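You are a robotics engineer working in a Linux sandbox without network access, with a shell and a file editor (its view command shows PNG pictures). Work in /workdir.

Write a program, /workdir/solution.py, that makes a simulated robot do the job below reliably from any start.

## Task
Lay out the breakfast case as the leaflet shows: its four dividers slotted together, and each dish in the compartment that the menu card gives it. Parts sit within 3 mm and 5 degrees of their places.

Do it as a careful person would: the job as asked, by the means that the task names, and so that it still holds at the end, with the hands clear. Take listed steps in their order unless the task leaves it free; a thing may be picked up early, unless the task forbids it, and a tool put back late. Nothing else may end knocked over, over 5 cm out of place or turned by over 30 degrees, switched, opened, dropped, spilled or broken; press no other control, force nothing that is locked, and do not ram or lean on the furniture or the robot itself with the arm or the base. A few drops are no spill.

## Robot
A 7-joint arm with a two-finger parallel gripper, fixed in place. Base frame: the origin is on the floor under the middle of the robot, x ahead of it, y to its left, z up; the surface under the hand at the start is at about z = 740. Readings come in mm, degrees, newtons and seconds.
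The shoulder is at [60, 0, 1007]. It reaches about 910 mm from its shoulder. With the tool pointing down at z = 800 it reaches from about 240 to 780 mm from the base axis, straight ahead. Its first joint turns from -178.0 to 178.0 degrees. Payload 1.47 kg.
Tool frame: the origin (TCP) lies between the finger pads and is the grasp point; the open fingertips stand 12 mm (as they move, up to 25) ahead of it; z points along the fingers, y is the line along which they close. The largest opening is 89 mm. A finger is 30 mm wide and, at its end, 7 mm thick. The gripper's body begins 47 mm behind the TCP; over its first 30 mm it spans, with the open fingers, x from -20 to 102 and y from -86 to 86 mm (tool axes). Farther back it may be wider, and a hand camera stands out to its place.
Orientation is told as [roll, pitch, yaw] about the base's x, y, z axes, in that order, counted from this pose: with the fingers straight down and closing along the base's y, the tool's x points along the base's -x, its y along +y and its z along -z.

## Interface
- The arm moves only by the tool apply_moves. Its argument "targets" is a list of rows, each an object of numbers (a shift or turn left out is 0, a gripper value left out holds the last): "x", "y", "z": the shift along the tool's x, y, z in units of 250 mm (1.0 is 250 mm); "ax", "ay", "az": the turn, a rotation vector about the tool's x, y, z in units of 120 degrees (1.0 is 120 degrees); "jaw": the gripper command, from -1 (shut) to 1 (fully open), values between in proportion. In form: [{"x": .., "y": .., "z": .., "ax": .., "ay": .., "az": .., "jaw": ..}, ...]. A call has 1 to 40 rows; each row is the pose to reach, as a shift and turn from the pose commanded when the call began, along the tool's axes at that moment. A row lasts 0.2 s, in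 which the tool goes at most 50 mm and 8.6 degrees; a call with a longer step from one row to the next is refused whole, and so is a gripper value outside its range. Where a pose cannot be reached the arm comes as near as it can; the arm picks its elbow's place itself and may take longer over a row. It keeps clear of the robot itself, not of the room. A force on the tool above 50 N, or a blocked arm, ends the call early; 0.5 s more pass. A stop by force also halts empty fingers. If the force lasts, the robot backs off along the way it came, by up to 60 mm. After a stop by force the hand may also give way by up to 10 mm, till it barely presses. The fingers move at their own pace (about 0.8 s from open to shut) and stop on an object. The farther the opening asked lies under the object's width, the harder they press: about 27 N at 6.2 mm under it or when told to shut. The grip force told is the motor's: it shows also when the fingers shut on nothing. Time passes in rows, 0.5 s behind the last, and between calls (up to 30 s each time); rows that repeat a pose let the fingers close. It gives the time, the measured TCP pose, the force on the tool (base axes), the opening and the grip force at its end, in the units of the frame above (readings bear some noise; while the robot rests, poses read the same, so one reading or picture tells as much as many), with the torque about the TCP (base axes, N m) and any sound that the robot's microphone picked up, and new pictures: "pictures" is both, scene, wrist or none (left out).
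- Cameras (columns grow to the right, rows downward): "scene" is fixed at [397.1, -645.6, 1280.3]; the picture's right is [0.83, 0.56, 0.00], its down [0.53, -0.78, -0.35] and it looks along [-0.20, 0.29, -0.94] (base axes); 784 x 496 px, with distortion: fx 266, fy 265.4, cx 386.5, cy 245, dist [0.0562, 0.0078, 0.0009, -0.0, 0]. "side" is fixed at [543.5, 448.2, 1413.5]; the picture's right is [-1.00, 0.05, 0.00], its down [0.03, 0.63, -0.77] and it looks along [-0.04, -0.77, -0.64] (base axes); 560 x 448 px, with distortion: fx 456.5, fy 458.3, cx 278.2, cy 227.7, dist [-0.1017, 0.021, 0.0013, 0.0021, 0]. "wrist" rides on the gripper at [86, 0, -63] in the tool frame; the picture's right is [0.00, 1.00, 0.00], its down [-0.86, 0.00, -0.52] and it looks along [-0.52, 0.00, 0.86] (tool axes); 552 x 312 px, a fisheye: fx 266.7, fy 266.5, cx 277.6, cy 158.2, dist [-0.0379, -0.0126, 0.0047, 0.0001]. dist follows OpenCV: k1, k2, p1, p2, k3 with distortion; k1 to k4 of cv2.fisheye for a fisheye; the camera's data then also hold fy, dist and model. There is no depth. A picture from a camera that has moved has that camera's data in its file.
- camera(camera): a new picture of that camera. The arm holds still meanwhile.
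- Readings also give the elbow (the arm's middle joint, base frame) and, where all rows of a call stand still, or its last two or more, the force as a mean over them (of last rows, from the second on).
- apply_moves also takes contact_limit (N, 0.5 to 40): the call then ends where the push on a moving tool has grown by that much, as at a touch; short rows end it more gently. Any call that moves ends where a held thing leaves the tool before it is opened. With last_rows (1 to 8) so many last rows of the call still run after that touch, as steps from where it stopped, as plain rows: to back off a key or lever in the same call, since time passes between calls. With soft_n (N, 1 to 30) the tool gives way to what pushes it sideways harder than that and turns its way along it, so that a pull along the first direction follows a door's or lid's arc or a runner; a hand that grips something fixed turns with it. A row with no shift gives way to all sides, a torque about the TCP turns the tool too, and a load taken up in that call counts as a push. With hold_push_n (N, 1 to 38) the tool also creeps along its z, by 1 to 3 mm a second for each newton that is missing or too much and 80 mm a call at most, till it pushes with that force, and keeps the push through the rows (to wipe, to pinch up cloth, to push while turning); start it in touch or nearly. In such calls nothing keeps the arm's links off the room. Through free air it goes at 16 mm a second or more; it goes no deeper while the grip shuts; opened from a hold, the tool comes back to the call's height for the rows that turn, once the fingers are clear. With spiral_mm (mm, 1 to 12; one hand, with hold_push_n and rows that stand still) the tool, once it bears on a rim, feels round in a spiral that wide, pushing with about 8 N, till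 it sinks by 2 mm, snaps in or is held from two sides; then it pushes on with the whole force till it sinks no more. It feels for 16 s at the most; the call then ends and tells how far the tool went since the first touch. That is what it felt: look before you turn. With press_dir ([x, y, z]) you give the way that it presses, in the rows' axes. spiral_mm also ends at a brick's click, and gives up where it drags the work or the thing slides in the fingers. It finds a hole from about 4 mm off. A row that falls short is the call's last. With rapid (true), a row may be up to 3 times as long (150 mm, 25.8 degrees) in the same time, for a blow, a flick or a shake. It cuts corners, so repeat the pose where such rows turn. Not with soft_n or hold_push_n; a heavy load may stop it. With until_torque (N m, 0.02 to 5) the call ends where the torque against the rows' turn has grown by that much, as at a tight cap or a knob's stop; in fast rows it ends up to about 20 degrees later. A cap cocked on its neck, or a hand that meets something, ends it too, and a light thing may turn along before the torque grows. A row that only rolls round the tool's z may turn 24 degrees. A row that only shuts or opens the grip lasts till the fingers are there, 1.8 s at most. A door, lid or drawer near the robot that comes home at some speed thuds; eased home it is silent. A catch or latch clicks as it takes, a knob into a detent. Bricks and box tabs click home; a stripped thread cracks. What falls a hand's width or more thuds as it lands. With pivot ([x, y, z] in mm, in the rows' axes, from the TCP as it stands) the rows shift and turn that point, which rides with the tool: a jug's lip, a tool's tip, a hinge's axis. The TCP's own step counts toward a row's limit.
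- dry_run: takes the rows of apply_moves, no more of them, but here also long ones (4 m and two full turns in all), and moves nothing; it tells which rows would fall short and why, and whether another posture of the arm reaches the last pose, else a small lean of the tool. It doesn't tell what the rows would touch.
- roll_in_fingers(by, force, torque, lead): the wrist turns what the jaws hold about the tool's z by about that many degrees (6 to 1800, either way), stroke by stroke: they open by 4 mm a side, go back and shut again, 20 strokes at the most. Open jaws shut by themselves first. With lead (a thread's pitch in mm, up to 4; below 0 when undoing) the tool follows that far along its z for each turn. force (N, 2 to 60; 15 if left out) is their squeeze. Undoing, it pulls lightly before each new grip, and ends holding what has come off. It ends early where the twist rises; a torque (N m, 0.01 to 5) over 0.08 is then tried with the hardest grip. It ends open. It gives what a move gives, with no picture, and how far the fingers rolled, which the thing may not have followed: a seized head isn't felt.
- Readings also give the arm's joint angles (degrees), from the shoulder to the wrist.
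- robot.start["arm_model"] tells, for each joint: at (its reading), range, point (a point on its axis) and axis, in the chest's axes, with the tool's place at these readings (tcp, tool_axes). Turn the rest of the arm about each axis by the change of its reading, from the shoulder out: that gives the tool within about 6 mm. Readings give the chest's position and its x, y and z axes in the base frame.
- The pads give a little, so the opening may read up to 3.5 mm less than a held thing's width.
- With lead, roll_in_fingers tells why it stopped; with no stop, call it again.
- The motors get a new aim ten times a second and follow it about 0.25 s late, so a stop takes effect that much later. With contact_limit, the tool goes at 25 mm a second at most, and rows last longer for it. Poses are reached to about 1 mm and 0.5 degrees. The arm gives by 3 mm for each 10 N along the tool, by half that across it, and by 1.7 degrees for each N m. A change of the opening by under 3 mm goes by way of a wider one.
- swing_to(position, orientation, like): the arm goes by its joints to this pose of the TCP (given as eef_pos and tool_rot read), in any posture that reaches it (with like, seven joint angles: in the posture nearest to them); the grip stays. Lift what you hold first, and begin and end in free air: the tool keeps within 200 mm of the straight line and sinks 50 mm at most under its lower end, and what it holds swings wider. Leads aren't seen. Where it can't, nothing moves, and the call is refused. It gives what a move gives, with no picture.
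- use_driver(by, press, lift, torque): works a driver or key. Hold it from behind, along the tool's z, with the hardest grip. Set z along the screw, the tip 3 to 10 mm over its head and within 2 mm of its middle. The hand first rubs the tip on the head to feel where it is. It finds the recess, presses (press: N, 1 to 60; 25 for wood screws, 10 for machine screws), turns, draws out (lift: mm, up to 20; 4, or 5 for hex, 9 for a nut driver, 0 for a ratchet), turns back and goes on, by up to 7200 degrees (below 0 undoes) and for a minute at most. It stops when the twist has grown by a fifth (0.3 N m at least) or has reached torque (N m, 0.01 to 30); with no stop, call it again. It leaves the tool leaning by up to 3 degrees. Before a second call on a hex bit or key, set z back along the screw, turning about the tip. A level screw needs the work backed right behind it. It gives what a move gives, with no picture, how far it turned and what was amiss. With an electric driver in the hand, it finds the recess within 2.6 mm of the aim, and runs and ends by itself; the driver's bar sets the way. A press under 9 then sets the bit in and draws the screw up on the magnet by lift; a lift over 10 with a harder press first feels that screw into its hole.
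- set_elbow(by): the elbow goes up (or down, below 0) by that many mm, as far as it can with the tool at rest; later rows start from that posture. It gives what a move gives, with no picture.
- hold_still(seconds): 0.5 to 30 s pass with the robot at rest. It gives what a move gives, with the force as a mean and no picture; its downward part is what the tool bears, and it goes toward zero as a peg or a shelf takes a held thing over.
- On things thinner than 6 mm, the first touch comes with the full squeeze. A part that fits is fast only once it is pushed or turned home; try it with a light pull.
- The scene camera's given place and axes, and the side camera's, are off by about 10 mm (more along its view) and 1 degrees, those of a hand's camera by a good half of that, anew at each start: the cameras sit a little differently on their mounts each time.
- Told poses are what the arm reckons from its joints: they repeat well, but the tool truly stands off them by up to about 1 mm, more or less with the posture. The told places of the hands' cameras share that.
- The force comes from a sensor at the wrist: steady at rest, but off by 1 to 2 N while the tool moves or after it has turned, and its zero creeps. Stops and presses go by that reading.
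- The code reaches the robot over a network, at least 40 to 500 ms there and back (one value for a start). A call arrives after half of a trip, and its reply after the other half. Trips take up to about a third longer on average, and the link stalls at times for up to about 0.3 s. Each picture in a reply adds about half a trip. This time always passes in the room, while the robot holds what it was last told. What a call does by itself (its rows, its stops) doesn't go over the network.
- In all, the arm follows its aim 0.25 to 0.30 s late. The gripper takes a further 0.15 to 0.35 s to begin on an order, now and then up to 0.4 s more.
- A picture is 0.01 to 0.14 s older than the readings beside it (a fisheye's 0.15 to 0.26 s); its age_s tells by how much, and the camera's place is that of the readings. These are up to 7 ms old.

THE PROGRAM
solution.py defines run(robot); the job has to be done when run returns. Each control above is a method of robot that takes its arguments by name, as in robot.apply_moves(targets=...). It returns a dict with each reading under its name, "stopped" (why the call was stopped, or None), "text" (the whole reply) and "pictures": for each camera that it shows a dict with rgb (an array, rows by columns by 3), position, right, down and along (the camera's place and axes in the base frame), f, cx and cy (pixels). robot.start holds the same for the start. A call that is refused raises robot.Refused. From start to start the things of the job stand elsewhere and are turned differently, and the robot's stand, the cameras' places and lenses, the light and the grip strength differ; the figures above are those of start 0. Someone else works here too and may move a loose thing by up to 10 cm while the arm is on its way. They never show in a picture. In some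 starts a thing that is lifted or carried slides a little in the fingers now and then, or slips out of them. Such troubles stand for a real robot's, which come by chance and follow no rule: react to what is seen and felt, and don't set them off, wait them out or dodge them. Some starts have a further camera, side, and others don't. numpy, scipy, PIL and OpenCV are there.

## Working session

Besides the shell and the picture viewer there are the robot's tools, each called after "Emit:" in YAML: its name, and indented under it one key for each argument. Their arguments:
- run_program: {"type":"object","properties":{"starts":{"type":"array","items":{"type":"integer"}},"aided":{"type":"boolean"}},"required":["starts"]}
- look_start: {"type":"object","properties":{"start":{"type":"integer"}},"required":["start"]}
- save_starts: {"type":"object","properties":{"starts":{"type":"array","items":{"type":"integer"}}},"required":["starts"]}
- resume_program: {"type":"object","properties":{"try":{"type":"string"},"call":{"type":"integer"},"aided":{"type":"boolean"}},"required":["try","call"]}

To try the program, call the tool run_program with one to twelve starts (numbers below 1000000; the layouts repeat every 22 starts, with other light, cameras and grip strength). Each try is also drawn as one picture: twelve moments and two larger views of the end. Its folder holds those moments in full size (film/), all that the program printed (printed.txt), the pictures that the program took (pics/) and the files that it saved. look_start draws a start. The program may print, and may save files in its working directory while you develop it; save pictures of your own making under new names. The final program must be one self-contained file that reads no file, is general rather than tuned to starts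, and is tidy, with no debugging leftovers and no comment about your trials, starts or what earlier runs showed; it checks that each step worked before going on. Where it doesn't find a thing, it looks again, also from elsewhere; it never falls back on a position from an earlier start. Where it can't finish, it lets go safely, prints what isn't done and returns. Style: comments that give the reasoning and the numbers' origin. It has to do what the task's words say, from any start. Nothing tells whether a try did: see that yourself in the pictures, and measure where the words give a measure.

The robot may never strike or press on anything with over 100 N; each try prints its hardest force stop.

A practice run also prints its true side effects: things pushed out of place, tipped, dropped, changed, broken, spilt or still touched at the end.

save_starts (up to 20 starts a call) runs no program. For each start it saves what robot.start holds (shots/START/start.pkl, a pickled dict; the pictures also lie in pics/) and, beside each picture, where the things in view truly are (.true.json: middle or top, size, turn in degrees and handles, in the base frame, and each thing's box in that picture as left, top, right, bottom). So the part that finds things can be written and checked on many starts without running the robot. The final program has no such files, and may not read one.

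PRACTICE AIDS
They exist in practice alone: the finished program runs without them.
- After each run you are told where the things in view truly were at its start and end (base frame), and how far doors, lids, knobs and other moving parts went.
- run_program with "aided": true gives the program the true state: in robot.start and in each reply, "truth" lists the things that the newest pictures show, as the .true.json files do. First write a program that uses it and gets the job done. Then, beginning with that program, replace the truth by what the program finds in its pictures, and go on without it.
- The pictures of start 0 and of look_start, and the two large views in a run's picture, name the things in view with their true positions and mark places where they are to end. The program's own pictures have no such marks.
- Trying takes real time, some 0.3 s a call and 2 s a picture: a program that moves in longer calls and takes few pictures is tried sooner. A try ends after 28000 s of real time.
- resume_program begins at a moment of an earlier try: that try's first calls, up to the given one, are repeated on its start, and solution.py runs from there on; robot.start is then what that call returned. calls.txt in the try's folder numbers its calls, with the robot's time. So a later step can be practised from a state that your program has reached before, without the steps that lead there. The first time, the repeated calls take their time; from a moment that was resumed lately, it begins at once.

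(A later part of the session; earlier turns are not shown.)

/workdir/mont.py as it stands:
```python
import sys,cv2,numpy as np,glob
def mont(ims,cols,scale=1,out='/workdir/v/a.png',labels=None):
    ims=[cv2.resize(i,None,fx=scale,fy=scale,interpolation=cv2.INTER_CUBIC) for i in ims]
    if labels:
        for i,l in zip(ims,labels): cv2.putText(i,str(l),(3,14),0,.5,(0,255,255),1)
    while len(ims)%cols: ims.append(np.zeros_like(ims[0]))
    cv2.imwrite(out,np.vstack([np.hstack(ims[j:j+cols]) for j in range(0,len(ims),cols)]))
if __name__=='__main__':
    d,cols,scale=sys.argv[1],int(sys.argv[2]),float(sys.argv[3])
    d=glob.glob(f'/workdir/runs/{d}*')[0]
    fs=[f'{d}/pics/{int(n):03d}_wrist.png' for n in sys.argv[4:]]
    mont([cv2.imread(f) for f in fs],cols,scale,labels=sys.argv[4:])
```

Emit:
run_program:
  starts: [1,23,13,15,19,3]
  aided: true

```text
start 1: the program crashed; ended at 24 s after 10 calls; force stops 0; side effects: none; picture: runs/008_start1/film.png
truly, at the start (base frame, mm): black lacquer breakfast case middle [527.0, 117.0, 755.0], turned -5.0 degrees; long red divider middle [400.0, 383.0, 761.0], turned -101.0 degrees; short black divider middle [502.0, 363.0, 761.0], turned -101.0 degrees; long red divider middle [451.0, 373.0, 761.0], turned -101.0 degrees; short black divider middle [553.0, 353.0, 761.0], turned -101.0 degrees; brown dish middle [586.0, -246.0, 762.0], turned -160.0 degrees; white dish middle [347.0, -167.0, 762.0], turned -30.0 degrees; teal dish middle [362.0, -19.0, 762.0], turned 84.0 degrees; yellow dish middle [695.0, -262.0, 762.0], turned 110.0 degrees; blue dish middle [482.0, -85.0, 762.0], turned -74.0 degrees; pink dish middle [708.0, -147.0, 762.0], turned -91.0 degrees; purple dish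 middle [497.0, -243.0, 762.0], turned 154.0 degrees; orange dish middle [707.0, -37.0, 762.0], turned 86.0 degrees; green dish middle [629.0, -128.0, 762.0], turned -160.0 degrees
truly, at the end (base frame, mm): black lacquer breakfast case middle [527.0, 117.0, 755.0], turned -5.0 degrees; long red divider middle [400.0, 383.0, 761.0], turned -101.0 degrees; short black divider middle [502.0, 363.0, 761.0], turned -101.0 degrees; long red divider middle [451.0, 373.0, 761.0], turned -101.0 degrees; short black divider middle [553.0, 353.0, 761.0], turned -101.0 degrees; brown dish middle [586.0, -246.0, 762.0], turned -160.0 degrees; white dish middle [347.0, -167.0, 762.0], turned -30.0 degrees; teal dish middle [362.0, -19.0, 762.0], turned 84.0 degrees; yellow dish middle [695.0, -262.0, 762.0], turned 110.0 degrees; blue dish middle [482.0, -85.0, 762.0], turned -74.0 degrees; pink dish middle [708.0, -147.0, 762.0], turned -91.0 degrees; purple dish middle [497.0, -243.0, 762.0], turned 154.0 degrees; orange dish middle [707.0, -37.0, 762.0], turned 86.0 degrees; green dish middle [629.0, -128.0, 762.0], turned -160.0 degrees; divider holder middle [476.0, 368.0, 748.0], turned -101.0 degrees; leaflet middle [874.0, 173.0, 873.0], turned -95.0 degrees
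0.3 -0.6 -0.3] [-0.1 -0.1  0. ] F [-0.1, -3.8, -1.5] M [0.52, -0.15, 0.31] w 88.9 0.0 q [-19, -19, 17, 129, 10, 39, -7] 
survey t 10.3 cmd [ 469.6 -286.8 1080. ] err [ 0.1 -0.1  0.3] [-0.2 -0.1  0. ] F [-0.3, -3.3, -1.2] M [0.39, -0.14, 0.23] w 88.9 0.1 q [-39, -18, 3, 129, 2, 38, -2] 
card t 12.6 cmd [ 611.5  -97.2 1000. ] err [ 0.3  0.7 -0.2] [0.5 0.  0.3] F [0.7, -2.9, -1.6] M [0.21, -0.16, 0.37] w 88.9 0.1 q [-6, 0, -4, 146, 2, -26, -1] 
case t 16.4 cmd [524.4  87.1 930. ] err [-0.1 -0.   0.3] [-0.2 -0.1  0.1] F [-0.6, -3.1, -0.6] M [0.48, -0.09, 0.02] w 88.9 0.0 q [-3, 33, 22, 79, 168, -70, -65] 
case t 17.7 cmd [524.8  92.1 860. ] err [ 0.3  0.2 -0.1] [0. 0. 0.] F [-0.4, -3.1, -0.8] M [0.49, -0.07, 0.0] w 88.9 0.1 q [-7, 39, 30, 85, 159, -62, -58] 
case t 20.7 cmd [556.9 114.4 930. ] err [ 0.4 -0.1 -0.5] [-0.3 -0.2 -0.1] F [-1.2, -4.1, -1.0] M [0.64, -0.19, 0.01] w 88.9 0.1 q [-11, 50, 52, 65, 143, -81, -140] 
case t 21.9 cmd [551.9 114.8 860. ] err [-0.2 -0.3  0.7] [ 0.   0.  -0.1] F [-1.1, -4.2, -0.9] M [0.67, -0.17, 0.01] w 88.9 0.0 q [-13, 52, 50, 75, 141, -71, -136] 
case t 24.2 cmd [529.6 146.9 930. ] err [  6.2 -10.9 -24.1] [  0.    0.3 -29.9] F [-0.9, -4.3, -0.7] M [0.66, -0.15, 0.01] w 88.9 0.1 q [-22, 72, 92, 80, 108, -94, -176] 
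Traceback (most recent call last):
  File "solution.py", line 44, in run
    try: main(a,robot)
         ~~~~^^^^^^^^^
  File "solution.py", line 67, in main
    a.go(c+[0,0,930]+ud(y+180)*30,[0,0,y],pic='wrist',hold=1,tag='case')
    ~~~~^^^^^^^^^^^^^^^^^^^^^^^^^^^^^^^^^^^^^^^^^^^^^^^^^^^^^^^^^^^^^^^^
  File "solution.py", line 39, in go
    assert 'out of reach' not in r['text'], r['text']
           ^^^^^^^^^^^^^^^^^^^^^^^^^^^^^^^
AssertionError: t: 24.2
eef_pos: [535.8, 136.0, 905.9]
tool_rot: [0.0, 0.3, -124.9]
wrist_force: [-0.9, -4.3, -0.7]
moment: [0.66, -0.15, 0.01]
gripper_width: 88.9
finger_force: 0.1
joint angles: [-21.8, 71.8, 91.9, 80.2, 107.6, -94.5, -175.6]
elbow: [336.9, -53.9, 1100.1]
out of reach, approached as far as the arm can: row 8 (row 8: joint 6, 7 at its end (1 is at the shoulder); short by 5.0 mm and 6.0 degrees)
joints allow a turn about the tool's z of: [360.0, 0.0]
chest position: [-0.1, -0.1, 1006.9]
chest axes: [[1.0, -0.0001, 0.0], [0.0001, 1.0, 0.0], [0.0, 0.0, 1.0]]

start 23: the program crashed; ended at 24 s after 10 calls; force stops 0; side effects: none; picture: runs/008_start23/film.png
truly, at the start (base frame, mm): black lacquer breakfast case middle [527.0, 117.0, 755.0], turned -5.0 degrees; long red divider middle [400.0, 383.0, 761.0], turned -101.0 degrees; short black divider middle [502.0, 363.0, 761.0], turned -101.0 degrees; long red divider middle [451.0, 373.0, 761.0], turned -101.0 degrees; short black divider middle [553.0, 353.0, 761.0], turned -101.0 degrees; brown dish middle [586.0, -246.0, 762.0], turned -160.0 degrees; white dish middle [347.0, -167.0, 762.0], turned -30.0 degrees; teal dish middle [362.0, -19.0, 762.0], turned 84.0 degrees; yellow dish middle [695.0, -262.0, 762.0], turned 110.0 degrees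; blue dish middle [482.0, -85.0, 762.0], turned -74.0 degrees; pink dish middle [708.0, -147.0, 762.0], turned -91.0 degrees; purple dish middle [497.0, -243.0, 762.0], turned 154.0 degrees; orange dish middle [707.0, -37.0, 762.0], turned 86.0 degrees; green dish middle [629.0, -128.0, 762.0], turned -160.0 degrees; divider holder middle [476.0, 368.0, 748.0], turned -101.0 degrees
truly, at the end (base frame, mm): black lacquer breakfast case middle [527.0, 117.0, 755.0], turned -5.0 degrees; long red divider middle [400.0, 383.0, 761.0], turned -101.0 degrees; short black divider middle [502.0, 363.0, 761.0], turned -101.0 degrees; long red divider middle [451.0, 373.0, 761.0], turned -101.0 degrees; short black divider middle [553.0, 353.0, 761.0], turned -101.0 degrees; brown dish middle [586.0, -246.0, 762.0], turned -160.0 degrees; white dish middle [347.0, -167.0, 762.0], turned -30.0 degrees; teal dish middle [362.0, -19.0, 762.0], turned 84.0 degrees; yellow dish middle [695.0, -262.0, 762.0], turned 110.0 degrees; blue dish middle [482.0, -85.0, 762.0], turned -74.0 degrees; pink dish middle [708.0, -147.0, 762.0], turned -91.0 degrees; purple dish middle [497.0, -243.0, 762.0], turned 154.0 degrees; orange dish middle [707.0, -37.0, 762.0], turned 86.0 degrees; green dish middle [629.0, -128.0, 762.0], turned -160.0 degrees; divider holder middle [476.0, 368.0, 748.0], turned -101.0 degrees; leaflet middle [874.0, 173.0, 873.0], turned -95.0 degrees

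survey t 8.0 cmd [ 560.    0. 1080.] err [-0.1 -0.3  0.1] [0.2 0.  0.2] F [1.4, 0.2, 0.5] M [-0.03, 0.22, -0.01] w 88.8 0.1 q [3, -18, -3, 129, -2, 38, 1] 
survey t 10.4 cmd [ 469.6 -286.8 1080. ] err [-0.1  0.1  0. ] [ 0.  -0.2 -0.1] F [1.3, 0.2, 0.6] M [0.0, 0.2, -0.06] w 88.8 0.0 q [-17, -19, -17, 128, -9, 39, 7] 
card t 12.7 cmd [ 611.5  -97.2 1000. ] err [0.2 0.  0.4] [-0.3 -0.1 -0.3] F [1.1, -0.3, 0.5] M [0.02, 0.14, 0.02] w 88.8 0.1 q [-39, 0, 30, 146, 1, -26, 0] 
case t 16.5 cmd [524.4  87.1 930. ] err [0.  0.6 0.3] [-0.1  0.2  0. ] F [0.6, 0.2, 0.3] M [-0.02, 0.08, 0.01] w 88.8 0.1 q [-17, 39, 48, 80, 150, -73, -52] 
case t 17.8 cmd [524.8  92.1 860. ] err [-0.1 -0.3 -0.3] [-0.1  0.2  0. ] F [0.8, 0.2, 0.3] M [-0.04, 0.11, 0.01] w 88.8 0.1 q [-16, 43, 46, 86, 147, -64, -49] 
case t 20.8 cmd [556.9 114.4 930. ] err [-0.1  0.4 -0.3] [0.  0.1 0. ] F [1.0, 0.2, 0.5] M [-0.03, 0.15, 0.0] w 88.8 0.0 q [-16, 56, 67, 67, 130, -86, -132] 
case t 22.1 cmd [551.9 114.8 860. ] err [-0.   0.3 -0.2] [0. 0. 0.] F [1.2, 0.3, 0.6] M [-0.04, 0.19, 0.0] w 88.8 0.1 q [-18, 58, 63, 77, 129, -76, -129] 
case t 24.3 cmd [529.6 146.9 930. ] err [  6.4 -10.3 -23.3] [  0.2   0.3 -30.2] F [1.1, 0.1, 0.7] M [-0.02, 0.16, 0.01] w 88.8 0.1 q [-22, 71, 92, 80, 108, -94, -176] 
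Traceback (most recent call last):
  File "solution.py", line 44, in run
    try: main(a,robot)
         ~~~~^^^^^^^^^
  File "solution.py", line 67, in main
    a.go(c+[0,0,930]+ud(y+180)*30,[0,0,y],pic='wrist',hold=1,tag='case')
    ~~~~^^^^^^^^^^^^^^^^^^^^^^^^^^^^^^^^^^^^^^^^^^^^^^^^^^^^^^^^^^^^^^^^
  File "solution.py", line 39, in go
    assert 'out of reach' not in r['text'], r['text']
           ^^^^^^^^^^^^^^^^^^^^^^^^^^^^^^^
AssertionError: t: 24.3
eef_pos: [536.0, 136.6, 906.7]
tool_rot: [0.2, 0.3, -125.2]
wrist_force: [1.1, 0.1, 0.7]
moment: [-0.02, 0.16, 0.01]
gripper_width: 88.8
finger_force: 0.1
joint angles: [-21.5, 71.4, 91.6, 79.9, 107.9, -94.4, -175.5]
elbow: [337.0, -53.0, 1102.1]
out of reach, approached as far as the arm can: row 8 (row 8: joint 6, 7 at its end (1 is at the shoulder); short by 5.0 mm and 6.0 degrees)
joints allow a turn about the tool's z of: [360.0, 0.0]
chest position: [-0.0, 0.1, 1007.0]
chest axes: [[1.0, 0.0, 0.0], [0.0, 1.0, 0.0], [0.0, 0.0, 1.0]]

start 13: the program ran to its end; ended at 325 s after 140 calls; force stops 0; side effects: none; picture: runs/008_start13/film.png
truly, at the start (base frame, mm): black lacquer breakfast case middle [622.0, 131.0, 755.0], turned 95.0 degrees; long red divider middle [439.0, 361.0, 761.0], turned -90.0 degrees; short black divider middle [543.0, 361.0, 761.0], turned -90.0 degrees; long red divider middle [491.0, 361.0, 761.0], turned -90.0 degrees; short black divider middle [595.0, 362.0, 761.0], turned -90.0 degrees; brown dish middle [513.0, -291.0, 762.0], turned -54.0 degrees; white dish middle [662.0, -265.0, 762.0], turned 25.0 degrees; teal dish middle [508.0, -46.0, 762.0], turned -17.0 degrees; yellow dish middle [352.0, -189.0, 762.0], turned 172.0 degrees;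 blue dish middle [590.0, -58.0, 762.0], turned 70.0 degrees; pink dish middle [593.0, -159.0, 762.0], turned -177.0 degrees; purple dish middle [360.0, -96.0, 762.0], turned 161.0 degrees; orange dish middle [684.0, -79.0, 762.0], turned 166.0 degrees; green dish middle [410.0, 96.0, 762.0], turned 118.0 degrees; divider holder middle [517.0, 361.0, 748.0], turned -90.0 degrees
truly, at the end (base frame, mm): black lacquer breakfast case middle [622.0, 131.0, 755.0], turned 95.0 degrees; long red divider middle [655.0, 134.0, 761.0], turned -85.0 degrees; short black divider middle [619.0, 167.0, 761.0], turned -175.0 degrees; long red divider middle [589.0, 129.0, 761.0], turned -85.0 degrees; short black divider middle [625.0, 95.0, 761.0], turned -175.0 degrees; brown dish middle [694.0, 66.0, 770.0], turned 73.0 degrees; white dish middle [688.0, 138.0, 770.0], turned 144.0 degrees; teal dish middle [558.0, -93.0, 762.0], turned -7.0 degrees; yellow dish middle [628.0, 60.0, 770.0], turned -60.0 degrees; blue dish middle [623.0, 132.0, 770.0], turned 171.0 degrees; pink dish middle [617.0, 204.0, 770.0], turned -65.0 degrees; purple dish middle [562.0, 54.0, 770.0], turned -86.0 degrees; orange dish middle [556.0, 126.0, 770.0], turned -92.0 degrees; green dish middle [550.0, 197.0, 770.0], turned -163.0 degrees; leaflet middle [890.0, 167.0, 873.0], turned -94.0 degrees; menu card middle [853.0, -186.0, 834.0], turned -95.0 degrees
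0.8] M [-0.03, -0.03, 0.0] w 60.1 0.0 q [-135, -50, 128, 75, 39, 73, -13] 
   REL after white [  1.4  -0.7 109.6] [688.0, 138.0, 770.0] 144.0 0 [748.0, 793.0] 60.1 0.0 []
dish t 305.2 cmd [ 513. -291.  880.] err [-0.4  0.   0.5] [-0.1 -0.1  0. ] F [-0.5, 0.5, 0.7] M [-0.08, -0.09, 0.03] w 79.9 0.1 q [-152, -50, 101, 105, 52, 72, 56] 
 t 306.4 cmd [ 513. -291.  830.] err [-0.5 -0.1  0.2] [ 0.  -0.1  0. ] F [-0.3, 0.3, 0.8] M [-0.04, -0.06, 0.03] w 70.0 0.0 q [-153, -53, 106, 107, 57, 67, 54] 
dpregrip t 308.8 cmd [ 513. -291.  792.] err [-0.4  0.3  0.4] [-0.1 -0.1  0.1] F [-0.1, 0.1, 0.4] M [-0.01, -0.01, 0.0] w 70.0 0.0 q [-155, -56, 110, 108, 60, 64, 53] 
dgrip t 310.8 cmd [ 513. -291.  792.] err [0.1 0.4 0.4] [ 0.  -0.1  0.1] F [-0.3, 0.1, 0.2] M [0.01, 0.02, -0.01] w 51.7 28.0 q [-155, -56, 110, 108, 60, 64, 53] 
   REL grip brown [ 0.4 -0.1 30.4] [513.0, -291.0, 762.0] -55.0 0 [740.0, 785.0] 51.7 28.0 []
lift t 312.6 cmd [ 513. -291.  865.] err [-0.1 -0.1  0.6] [-0.1 -0.1  0.1] F [-0.2, 0.2, -0.6] M [-0.02, -0.01, -0.01] w 51.7 27.8 q [-152, -50, 103, 106, 53, 70, 56] 
   REL lift brown [-0.1  0.  29.6] [513.0, -291.0, 836.0] -55.0 0 [813.0, 858.0] 51.7 27.8 []
dover t 316.9 cmd [694.  65. 865.] err [ 0.3 -0.3  0. ] [0.1 0.  0.2] F [0.3, -0.3, -1.9] M [0.03, 0.05, -0.02] w 51.7 28.5 q [-141, -50, 129, 78, 40, 70, -20] 
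   REL over brown [-0.2 -1.4 30. ] [694.0, 66.0, 835.0] 73.0 0 [813.0, 858.0] 51.7 28.5 []
dover t 318.3 cmd [694.  65. 830.] err [-0.4 -0.2 -0.1] [0.1 0.  0.1] F [0.3, 0.0, -1.7] M [-0.01, 0.07, -0.02] w 51.7 27.9 q [-142, -52, 131, 80, 40, 66, -20] 
   REL over brown [ 0.4 -0.2 29.9] [694.0, 65.0, 800.0] 73.0 0 [777.0, 822.0] 51.7 27.9 []
dinsert t 321.4 cmd [694.  65. 790.] err [ 0.1  0.6 10.7] [0.1 0.  0.1] F [0.2, -0.1, 0.3] M [0.01, -0.03, -0.01] w 51.7 27.3 q [-142, -54, 132, 81, 42, 64, -21] stopped in row 12: the force on the tool changed by as much as was asked; the commanded pose now lies on the row's line, as far along as the tool got
   REL ins brown [-0.1 -0.5 30.7] [694.0, 66.0, 770.0] 73.0 0 [748.0, 793.0] 51.7 27.3 []
 t 323.2 cmd [694.   65.  800.7] err [0.1 0.6 0. ] [0.1 0.  0.1] F [-0.1, 0.0, 0.0] M [0.01, -0.02, -0.01] w 60.1 0.0 q [-142, -54, 132, 81, 42, 64, -21] 
dafter t 324.5 cmd [694.  65. 880.] err [-0.1 -0.  -0.5] [0.1 0.1 0.1] F [0.2, 0.1, -0.1] M [-0.01, 0.03, -0.01] w 60.1 0.0 q [-140, -49, 128, 77, 39, 72, -20] 
   REL after brown [ -0.   -1.2 109.5] [694.0, 66.0, 770.0] 73.0 0 [748.0, 793.0] 60.1 0.0 []

start 15: the program crashed; ended at 23 s after 8 calls; force stops 0; side effects: none; picture: runs/008_start15/film.png
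truly, at the start (base frame, mm): black lacquer breakfast case middle [597.0, 116.0, 755.0], turned -84.0 degrees; long red divider middle [391.0, 361.0, 761.0], turned -71.0 degrees; short black divider middle [489.0, 394.0, 761.0], turned -71.0 degrees; long red divider middle [440.0, 378.0, 761.0], turned -71.0 degrees; short black divider middle [538.0, 411.0, 761.0], turned -71.0 degrees; brown dish middle [694.0, -241.0, 762.0], turned -115.0 degrees; white dish middle [596.0, -229.0, 762.0], turned 91.0 degrees; teal dish middle [423.0, 18.0, 762.0], turned -19.0 degrees; yellow dish middle [632.0, -83.0, 762.0], turned 18.0 degrees; blue dish middle [750.0, -65.0, 762.0], turned 124.0 degrees; pink dish middle [579.0, -330.0, 762.0], turned 77.0 degrees; purple dish middle [489.0, -216.0, 762.0], turned -139.0 degrees; orange dish middle [435.0, -76.0, 762.0], turned -15.0 degrees; green dish middle [430.0, 150.0, 762.0], turned 0.0 degrees; divider holder middle [465.0, 386.0, 748.0], turned -71.0 degrees
truly, at the end (base frame, mm): black lacquer breakfast case middle [597.0, 116.0, 755.0], turned -84.0 degrees; long red divider middle [391.0, 361.0, 761.0], turned -71.0 degrees; short black divider middle [489.0, 394.0, 761.0], turned -71.0 degrees; long red divider middle [440.0, 378.0, 761.0], turned -71.0 degrees; short black divider middle [538.0, 411.0, 761.0], turned -71.0 degrees; brown dish middle [694.0, -241.0, 762.0], turned -115.0 degrees; white dish middle [596.0, -229.0, 762.0], turned 91.0 degrees; teal dish middle [423.0, 18.0, 762.0], turned -19.0 degrees; yellow dish middle [632.0, -83.0, 762.0], turned 18.0 degrees; blue dish middle [750.0, -65.0, 762.0], turned 124.0 degrees; pink dish middle [579.0, -330.0, 762.0], turned 77.0 degrees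; purple dish middle [489.0, -216.0, 762.0], turned -139.0 degrees; orange dish middle [435.0, -76.0, 762.0], turned -15.0 degrees; green dish middle [430.0, 150.0, 762.0], turned 0.0 degrees; leaflet middle [910.0, 143.0, 873.0], turned -92.0 degrees; divider holder middle [465.0, 386.0, 748.0], turned -71.0 degrees
t 2.3 cmd [ 413.9   94.9 1079.2] err [ 0.5  0.4 -0.5] [-0.1  0.  -0.1] F [0.4, 0.0, -0.4] M [0.0, 0.06, 0.01] w 88.8 0.0 q [16, -22, 0, 120, 0, 82, -120] 
survey t 6.0 cmd [ 469.6  286.8 1080. ] err [-0.4  0.6 -0.2] [0.1 0.  0.1] F [1.0, 1.1, -1.0] M [-0.06, 0.09, -0.04] w 88.8 0.1 q [8, -20, 25, 128, 14, 39, -10] 
survey t 8.9 cmd [ 560.    0. 1080.] err [-0.1 -0.1  0. ] [-0.1  0.  -0.2] F [1.0, 0.5, -1.4] M [-0.01, 0.04, -0.06] w 88.8 0.0 q [-11, -18, 10, 129, 6, 38, -4] 
survey t 11.7 cmd [ 469.6 -286.8 1080. ] err [-0.4 -0.5  0.5] [0.1 0.  0.3] F [0.7, 1.1, -1.3] M [-0.14, 0.05, -0.12] w 88.8 0.1 q [-32, -18, -3, 129, -2, 38, 1] 
card t 14.3 cmd [ 611.5  -97.2 1000. ] err [0.2 0.5 0.1] [ 0.  -0.2  0. ] F [0.7, 0.2, -0.8] M [0.02, -0.03, -0.08] w 88.8 0.0 q [-19, 0, 9, 146, 0, -26, 0] 
case t 18.4 cmd [600.1  86.2 930. ] err [ 0.4 -0.1  0.1] [0.1 0.1 0. ] F [0.3, 0.2, -0.9] M [0.01, 0.06, 0.01] w 88.8 0.0 q [1, 60, 32, 35, 153, -89, -77] 
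case t 20.0 cmd [599.6  91.1 860. ] err [-0.1 -0.2  0. ] [0.2 0.1 0. ] F [0.5, 0.5, -1.1] M [-0.02, 0.12, 0.01] w 88.8 0.1 q [-2, 59, 32, 51, 152, -77, -73] 
case t 22.5 cmd [626.8 119.1 930. ] err [-15.5 -14.3 -34.7] [ -0.4   0.2 -43.6] F [0.7, 0.7, -1.3] M [-0.09, 0.12, 0.0] w 88.8 0.1 q [4, 69, 42, 26, 141, -91, -122] 
Traceback (most recent call last):
  File "solution.py", line 44, in run
    try: main(a,robot)
         ~~~~^^^^^^^^^
  File "solution.py", line 67, in main
    a.go(c+[0,0,930]+ud(y+180)*30,[0,0,y],pic='wrist',hold=1,tag='case')
    ~~~~^^^^^^^^^^^^^^^^^^^^^^^^^^^^^^^^^^^^^^^^^^^^^^^^^^^^^^^^^^^^^^^^
  File "solution.py", line 39, in go
    assert 'out of reach' not in r['text'], r['text']
           ^^^^^^^^^^^^^^^^^^^^^^^^^^^^^^^
AssertionError: t: 22.5
eef_pos: [611.3, 104.8, 895.3]
tool_rot: [-0.4, 0.2, 142.4]
wrist_force: [0.7, 0.7, -1.3]
moment: [-0.09, 0.12, 0.0]
gripper_width: 88.8
finger_force: 0.1
joint angles: [4.0, 69.1, 41.9, 25.6, 141.4, -90.7, -121.6]
elbow: [344.9, 54.9, 1075.0]
out of reach, approached as far as the arm can: row 6 (row 6: joint 6 at its end (1 is at the shoulder); short by 4.0 mm and 3.0 degrees)
joints allow a turn about the tool's z of: [290.0, -60.0]
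chest position: [-0.1, -0.1, 1007.0]
chest axes: [[1.0, 0.0, 0.0], [0.0, 1.0, 0.0], [0.0, 0.0, 1.0]]

start 19: the program crashed; ended at 28 s after 10 calls; force stops 0; side effects: none; picture: runs/008_start19/film.png
truly, at the start (base frame, mm): black lacquer breakfast case middle [541.0, 115.0, 755.0], turned -96.0 degrees; long red divider middle [470.0, 367.0, 761.0], turned -92.0 degrees; short black divider middle [574.0, 364.0, 761.0], turned -92.0 degrees; long red divider middle [522.0, 365.0, 761.0], turned -92.0 degrees; short black divider middle [626.0, 363.0, 761.0], turned -92.0 degrees; brown dish middle [651.0, -196.0, 762.0], turned 27.0 degrees; white dish middle [656.0, -366.0, 762.0], turned -117.0 degrees; teal dish middle [550.0, -94.0, 762.0], turned -43.0 degrees; yellow dish middle [657.0, -73.0, 762.0], turned -19.0 degrees; blue dish middle [709.0, 56.0, 762.0], turned 166.0 degrees; pink dish middle [516.0, -213.0, 762.0], turned 111.0 degrees; purple dish middle [509.0, -345.0, 762.0], turned -101.0 degrees; orange dish middle [378.0, 31.0, 762.0], turned -112.0 degrees; green dish middle [403.0, -137.0, 762.0], turned -132.0 degrees; divider holder middle [548.0, 365.0, 748.0], turned -92.0 degrees
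truly, at the end (base frame, mm): black lacquer breakfast case middle [541.0, 115.0, 755.0], turned -96.0 degrees; long red divider middle [470.0, 367.0, 761.0], turned -92.0 degrees; short black divider middle [574.0, 364.0, 761.0], turned -92.0 degrees; long red divider middle [522.0, 365.0, 761.0], turned -92.0 degrees; short black divider middle [626.0, 363.0, 761.0], turned -92.0 degrees; brown dish middle [651.0, -196.0, 762.0], turned 27.0 degrees; white dish middle [656.0, -366.0, 762.0], turned -117.0 degrees; teal dish middle [550.0, -94.0, 762.0], turned -43.0 degrees; yellow dish middle [657.0, -73.0, 762.0], turned -19.0 degrees; blue dish middle [709.0, 56.0, 762.0], turned 166.0 degrees; pink dish middle [516.0, -213.0, 762.0], turned 111.0 degrees; purple dish middle [509.0, -345.0, 762.0], turned -101.0 degrees; orange dish middle [378.0, 31.0, 762.0], turned -112.0 degrees; green dish middle [403.0, -137.0, 762.0], turned -132.0 degrees; divider holder middle [548.0, 365.0, 748.0], turned -92.0 degrees; leaflet middle [887.0, 122.0, 873.0], turned -92.0 degrees
 0. 1080.] err [-0.2 -0.4  0.1] [-0.1  0.2  0.2] F [-1.6, -0.5, -3.2] M [0.07, -0.45, 0.03] w 88.9 0.2 q [10, -18, -9, 129, -4, 38, 3] 
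survey t 11.5 cmd [ 469.6 -286.8 1080. ] err [ 0.  -0.5  0.1] [-0.1 -0.1 -0.2] F [-1.4, -0.6, -2.9] M [-0.05, -0.36, 0.1] w 88.9 0.1 q [-9, -19, -23, 128, -13, 39, 10] 
card t 14.2 cmd [ 611.5  -97.2 1000. ] err [0.4 0.6 0.2] [0.3 0.  0.3] F [-1.5, -1.3, -2.0] M [0.07, -0.36, 0.18] w 88.9 0.0 q [-49, 0, 39, 146, 1, -26, -1] 
case t 18.6 cmd [537.9  85.2 930. ] err [-0.1  0.8  0.2] [0.1 0.  0. ] F [-1.1, -0.2, -2.7] M [0.02, -0.17, 0.02] w 88.9 0.0 q [-18, 44, 53, 76, 145, -77, -50] 
case t 20.3 cmd [538.4  90.1 860. ] err [ 0.1 -0.  -0.1] [0.1 0.1 0.1] F [-1.0, -0.4, -2.9] M [0.05, -0.17, 0.02] w 88.9 0.1 q [-18, 48, 50, 82, 142, -68, -46] 
case t 23.8 cmd [570.8 111.9 930. ] err [0.4 0.6 0.5] [0. 0. 0.] F [-1.7, -0.5, -4.1] M [0.06, -0.27, 0.02] w 88.9 0.0 q [-14, 60, 70, 60, 125, -89, -133] 
case t 25.4 cmd [565.9 112.4 860. ] err [-0.6 -0.3  0.1] [ 0.1  0.  -0.1] F [-1.7, -0.5, -3.8] M [0.07, -0.27, 0.02] w 88.9 0.1 q [-17, 62, 68, 72, 124, -80, -128] 
case t 28.1 cmd [544.1 144.8 930. ] err [  6.8 -11.7 -26.2] [  0.    0.3 -33. ] F [-1.2, -0.7, -3.7] M [0.08, -0.2, 0.02] w 88.9 0.1 q [-19, 72, 90, 74, 107, -95, -176] 
Traceback (most recent call last):
  File "solution.py", line 44, in run
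    try: main(a,robot)
         ~~~~^^^^^^^^^
  File "solution.py", line 67, in main
    a.go(c+[0,0,930]+ud(y+180)*30,[0,0,y],pic='wrist',hold=1,tag='case')
    ~~~~^^^^^^^^^^^^^^^^^^^^^^^^^^^^^^^^^^^^^^^^^^^^^^^^^^^^^^^^^^^^^^^^
  File "solution.py", line 39, in go
    assert 'out of reach' not in r['text'], r['text']
           ^^^^^^^^^^^^^^^^^^^^^^^^^^^^^^^
AssertionError: t: 28.1
eef_pos: [550.9, 133.1, 903.8]
tool_rot: [0.0, 0.3, -129.0]
wrist_force: [-1.2, -0.7, -3.7]
moment: [0.08, -0.2, 0.02]
gripper_width: 88.9
finger_force: 0.1
joint angles: [-19.4, 71.9, 90.1, 74.1, 107.4, -94.7, -175.5]
elbow: [340.1, -43.0, 1097.9]
out of reach, approached as far as the arm can: row 8 (row 8: joint 6, 7 at its end (1 is at the shoulder); short by 7.0 mm and 8.0 degrees)
joints allow a turn about the tool's z of: [360.0, 0.0]
chest position: [0.1, 0.1, 1006.9]
chest axes: [[1.0, 0.0, 0.0], [0.0, 1.0, 0.0], [0.0, 0.0, 1.0]]

start 3: the program crashed; ended at 279 s after 122 calls; force stops 0; side effects: none; picture: runs/008_start3/film.png
truly, at the start (base frame, mm): black lacquer breakfast case middle [626.0, 94.0, 755.0], turned -89.0 degrees; long red divider middle [516.0, 401.0, 761.0], turned -111.0 degrees; short black divider middle [613.0, 364.0, 761.0], turned -111.0 degrees; long red divider middle [564.0, 383.0, 761.0], turned -111.0 degrees; short black divider middle [661.0, 345.0, 761.0], turned -111.0 degrees; brown dish middle [596.0, -245.0, 762.0], turned 88.0 degrees; white dish middle [605.0, -372.0, 762.0], turned -89.0 degrees; teal dish middle [509.0, -73.0, 762.0], turned -87.0 degrees; yellow dish middle [668.0, -300.0, 762.0], turned -10.0 degrees; blue dish middle [366.0, 51.0, 762.0], turned 112.0 degrees; pink dish middle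 [311.0, -85.0, 762.0], turned 82.0 degrees; purple dish middle [387.0, -375.0, 762.0], turned 96.0 degrees; orange dish middle [687.0, -168.0, 762.0], turned 178.0 degrees; green dish middle [601.0, -144.0, 762.0], turned 147.0 degrees; divider holder middle [589.0, 373.0, 748.0], turned -111.0 degrees
truly, at the end (base frame, mm): black lacquer breakfast case middle [626.0, 94.0, 755.0], turned -89.0 degrees; long red divider middle [593.0, 94.0, 761.0], turned -89.0 degrees; short black divider middle [627.0, 58.0, 761.0], turned -179.0 degrees; long red divider middle [659.0, 95.0, 761.0], turned -89.0 degrees; short black divider middle [626.0, 130.0, 761.0], turned -179.0 degrees; brown dish middle [596.0, -245.0, 762.0], turned 88.0 degrees; white dish middle [605.0, -372.0, 762.0], turned -89.0 degrees; teal dish middle [562.0, 21.0, 770.0], turned 13.0 degrees; yellow dish middle [624.0, 166.0, 770.0], turned 107.0 degrees; blue dish middle [626.0, 94.0, 770.0], turned -167.0 degrees; pink dish middle [628.0, 22.0, 770.0], turned -168.0 degrees; purple dish middle [690.0, 167.0, 770.0], turned -124.0 degrees; orange dish middle [692.0, 95.0, 770.0], turned -77.0 degrees; green dish middle [694.0, 23.0, 770.0], turned -107.0 degrees; menu card middle [846.0, -236.0, 834.0], turned -94.0 degrees
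.0 0 [812.0, 857.0] 51.2 25.2 []
dover t 268.9 cmd [561.3  20.9 830. ] err [-0.1 -0.8 -0.3] [-0.1 -0.2 -0.1] F [0.8, 0.7, 1.0] M [-0.13, 0.13, -0.01] w 51.2 24.7 q [-113, -46, 106, 116, 52, 61, -33] 
   REL over teal [ 0.9  0.2 29.7] [562.0, 20.0, 800.0] 13.0 0 [777.0, 822.0] 51.2 24.7 []
dinsert t 272.0 cmd [561.3  20.9 790. ] err [ 0.  -0.1 10.6] [-0.1 -0.2 -0.1] F [-0.1, -0.2, 0.2] M [0.05, -0.02, 0.0] w 51.2 25.3 q [-115, -48, 110, 117, 55, 58, -35] stopped in row 12: the force on the tool changed by as much as was asked; the commanded pose now lies on the row's line, as far along as the tool got
   REL ins teal [ 0.8 -0.1 29.6] [562.0, 21.0, 771.0] 13.0 0 [748.0, 793.0] 51.2 25.3 []
 t 273.7 cmd [561.3  20.9 800.6] err [ 0.  -0.1  0. ] [-0.1 -0.2 -0.1] F [-0.1, -0.4, -0.4] M [0.06, -0.03, 0.0] w 60.2 0.0 q [-115, -48, 110, 117, 55, 58, -35] 
dafter t 274.9 cmd [561.3  20.9 880. ] err [-0.1 -0.4  0. ] [-0.1  0.  -0.1] F [0.6, 0.1, -0.4] M [0.0, 0.09, -0.02] w 60.2 0.2 q [-109, -42, 100, 114, 47, 66, -31] 
   REL after teal [  0.8  -0.3 110. ] [562.0, 21.0, 770.0] 13.0 0 [748.0, 793.0] 60.2 0.2 []
dish t 278.9 cmd [ 605. -372.  880.] err [-0.6  7.4  1. ] [0.  0.3 2.5] F [-1.2, -0.8, -1.8] M [0.13, -0.21, 0.02] w 80.0 0.1 q [-175, -73, 94, 67, 73, 92, 60] 
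Traceback (most recent call last):
  File "solution.py", line 44, in run
    try: main(a,robot)
         ~~~~^^^^^^^^^
  File "solution.py", line 90, in main
    a.go(g+Z(880),[0,0,y],jaw=J(80),pic='wrist',hold=1,tag='dish')
    ~~~~^^^^^^^^^^^^^^^^^^^^^^^^^^^^^^^^^^^^^^^^^^^^^^^^^^^^^^^^^^
  File "solution.py", line 39, in go
    assert 'out of reach' not in r['text'], r['text']
           ^^^^^^^^^^^^^^^^^^^^^^^^^^^^^^^
AssertionError: t: 278.9
eef_pos: [604.4, -364.6, 881.0]
tool_rot: [0.0, 0.3, 58.2]
wrist_force: [-1.2, -0.8, -1.8]
moment: [0.13, -0.21, 0.02]
gripper_width: 80.0
finger_force: 0.1
joint angles: [-175.3, -73.1, 94.3, 67.1, 72.6, 92.5, 59.6]
elbow: [345.0, -29.1, 1088.1]
out of reach, approached as far as the arm can: row 16 (row 16: joint 1 at its end (1 is at the shoulder); short by 8.0 mm and 2.0 degrees)
joints allow a turn about the tool's z of: [110.0, -230.0]
chest position: [-0.0, 0.1, 1007.2]
chest axes: [[1.0, -0.0001, 0.0], [0.0001, 1.0, 0.0], [0.0, 0.0, 1.0]]
```

```bash
cd /workdir; grep -E "^(insert|grip)|REL (ins|after) (long|short)" runs/008_start13/printed.txt | cut -c1-170 | head -16; grep -B1 -E "REL.*teal" runs/008_start13/printed.txt | cut -c1-330; python3 -c "
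from mont import *
import pickle
L=pickle.load(open('runs/008_start13/log.pkl','rb'))
g=lambda f:[np.ascontiguousarray(l[3]['pictures']['wrist']['rgb'][:,:,::-1]) for l in L if f(l[0]) and 'wrist' in l[3]['pictures']]
o=g(lambda t:t in ('over',))
mont(g(lambda t:t in ('survey','card'))+[o[0],o[1],o[6],o[7],g(lambda t:t=='after')[3],g(lambda t:t=='dpregrip')[7],g(lambda t:t=='dover')[7],g(lambda t:t=='dafter')[-1]],3,1)
"
```

```text
grip t 36.8 cmd [439. 385. 785.] err [-0.1 -0.1 -0.2] [ 0.3 -0.1  0. ] F [0.6, 0.0, 0.2] M [0.01, 0.03, 0.04] w 6.0 27.0 q [-104, -32, 147, 111, 25, 44, -61] 
insert t 49.0 cmd [652.8 157.8 776. ] err [ 0.  -0.3  9. ] [ 0.  -0.1  0. ] F [-0.2, 0.1, 0.3] M [-0.06, 0.0, -0.13] w 6.0 27.3 q [-139, -46, 146, 90, 30, 54, -98] stoppe
   REL ins long red divider [-23.6   0.1  24. ] [655.0, 134.0, 761.0] -85.0 0 [748.0, 774.0] 6.0 27.3 []
   REL after long red divider [-23.6  -0.9 108.9] [654.0, 134.0, 761.0] -85.0 0 [748.0, 774.0] 23.9 0.1 []
grip t 60.5 cmd [491. 385. 785.] err [ 0.2  0.2 -0.2] [-0.1  0.   0.2] F [0.0, -0.1, 0.1] M [0.01, 0.0, -0.01] w 6.0 27.1 q [-110, -39, 147, 100, 28, 49, -66] 
insert t 72.0 cmd [587. 152. 776.] err [ 0.1 -0.1  8.9] [ 0.   0.  -0.1] F [0.1, 0.3, 0.5] M [-0.05, 0.04, -0.04] w 6.0 27.0 q [-131, -35, 143, 108, 29, 46, -98] stopped 
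   REL ins long red divider [-24.   -0.1  23.9] [589.0, 128.0, 761.0] -85.0 0 [748.0, 774.0] 6.0 27.0 []
   REL after long red divider [-24.    0.2 108.6] [589.0, 128.0, 761.0] -85.0 0 [748.0, 774.0] 23.9 0.0 []
grip t 83.4 cmd [543. 373. 785.] err [ 0.2 -0.4  0. ] [0.  0.  0.1] F [0.0, 0.0, 0.1] M [0.01, -0.01, 0.01] w 6.0 27.2 q [-116, -45, 146, 91, 29, 53, -70] 
insert t 93.3 cmd [630.8 167.9 776. ] err [ 0.2 -0.3 20. ] [0.1 0.  0. ] F [0.3, -0.1, -0.1] M [0.01, 0.03, 0.01] w 6.0 26.8 q [-124, -49, 130, 94, 43, 58, -14] stopped i
   REL ins short black divider [-12.   -0.5  24. ] [619.0, 167.0, 772.0] -175.0 1 [759.0, 785.0] 6.0 26.8 []
   REL after short black divider [-11.6   0.4 108.2] [619.0, 167.0, 761.0] -175.0 0 [748.0, 774.0] 23.9 0.0 []
grip t 105.0 cmd [595. 374. 785.] err [0.1 0.4 0.1] [0.1 0.  0.1] F [0.0, -0.3, 0.1] M [0.05, 0.0, 0.0] w 6.0 26.8 q [-123, -53, 147, 76, 31, 60, -71] 
insert t 114.2 cmd [637.1  96.2 776. ] err [ 0.   0.2 27.6] [-0.2  0.1 -0.1] F [0.7, -0.1, -0.5] M [0.01, -0.11, 0.0] w 6.0 26.9 q [-129, -47, 127, 97, 44, 58, -22] stopp
   REL ins short black divider [-13.1  -0.6  24.6] [624.0, 96.0, 779.0] -175.0 0 [766.0, 793.0] 6.0 26.9 []
   REL after short black divider [-12.8   0.6 109.1] [625.0, 95.0, 761.0] -175.0 0 [748.0, 774.0] 23.9 0.1 []
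dgrip t 266.1 cmd [508. -46. 792.] err [-0.3  0.   0.1] [-0.1 -0.1  0.1] F [0.0, -0.1, -0.1] M [0.02, -0.01, 0.01] w 0.0 22.7 q [-115, -44, 106, 129, 56, 53, 51] 
   REL grip teal [ 41.7 -54.7  30.1] [558.0, -93.0, 762.0] -7.0 0 [740.0, 785.0] 0.0 22.7 []
lift t 268.0 cmd [508. -46. 865.] err [ 0.3 -0.2  0. ] [-0.2 -0.1  0.1] F [-0.1, -0.1, -0.3] M [0.02, -0.02, 0.0] w 0.0 22.5 q [-106, -40, 93, 127, 47, 61, 56] 
   REL lift teal [ 41.7 -53.8 103.1] [558.0, -93.0, 762.0] -7.0 0 [740.0, 785.0] 0.0 22.5 []
dover t 271.5 cmd [681.5 208.5 865. ] err [-0.7 -0.1 -0.3] [ 0.1 -0.3  0.1] F [0.0, -0.3, -1.0] M [0.05, 0.0, 0.0] w 0.0 22.8 q [-132, -53, 131, 71, 39, 73, -5] 
   REL over teal [-148.6  289.1  104. ] [558.0, -93.0, 762.0] -7.0 0 [740.0, 785.0] 0.0 22.8 []
dover t 273.0 cmd [681.5 208.5 830. ] err [-0.1  0.4  0. ] [ 0.1 -0.2  0.1] F [0.1, -0.3, -0.8] M [0.04, 0.02, -0.01] w 0.0 22.9 q [-132, -56, 132, 72, 41, 69, -6] 
   REL over teal [-149.5  289.6   69. ] [558.0, -93.0, 762.0] -7.0 0 [740.0, 785.0] 0.0 22.9 []
--
dafter t 276.4 cmd [681.5 208.5 880. ] err [-0.1 -0.4  0.2] [0. 0. 0.] F [0.0, -0.3, -0.8] M [0.04, 0.0, -0.01] w 60.1 0.1 q [-133, -52, 132, 70, 38, 74, -5] 
   REL after teal [-149.2  289.2  118.2] [558.0, -93.0, 762.0] -7.0 0 [740.0, 785.0] 60.1 0.1 []
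```

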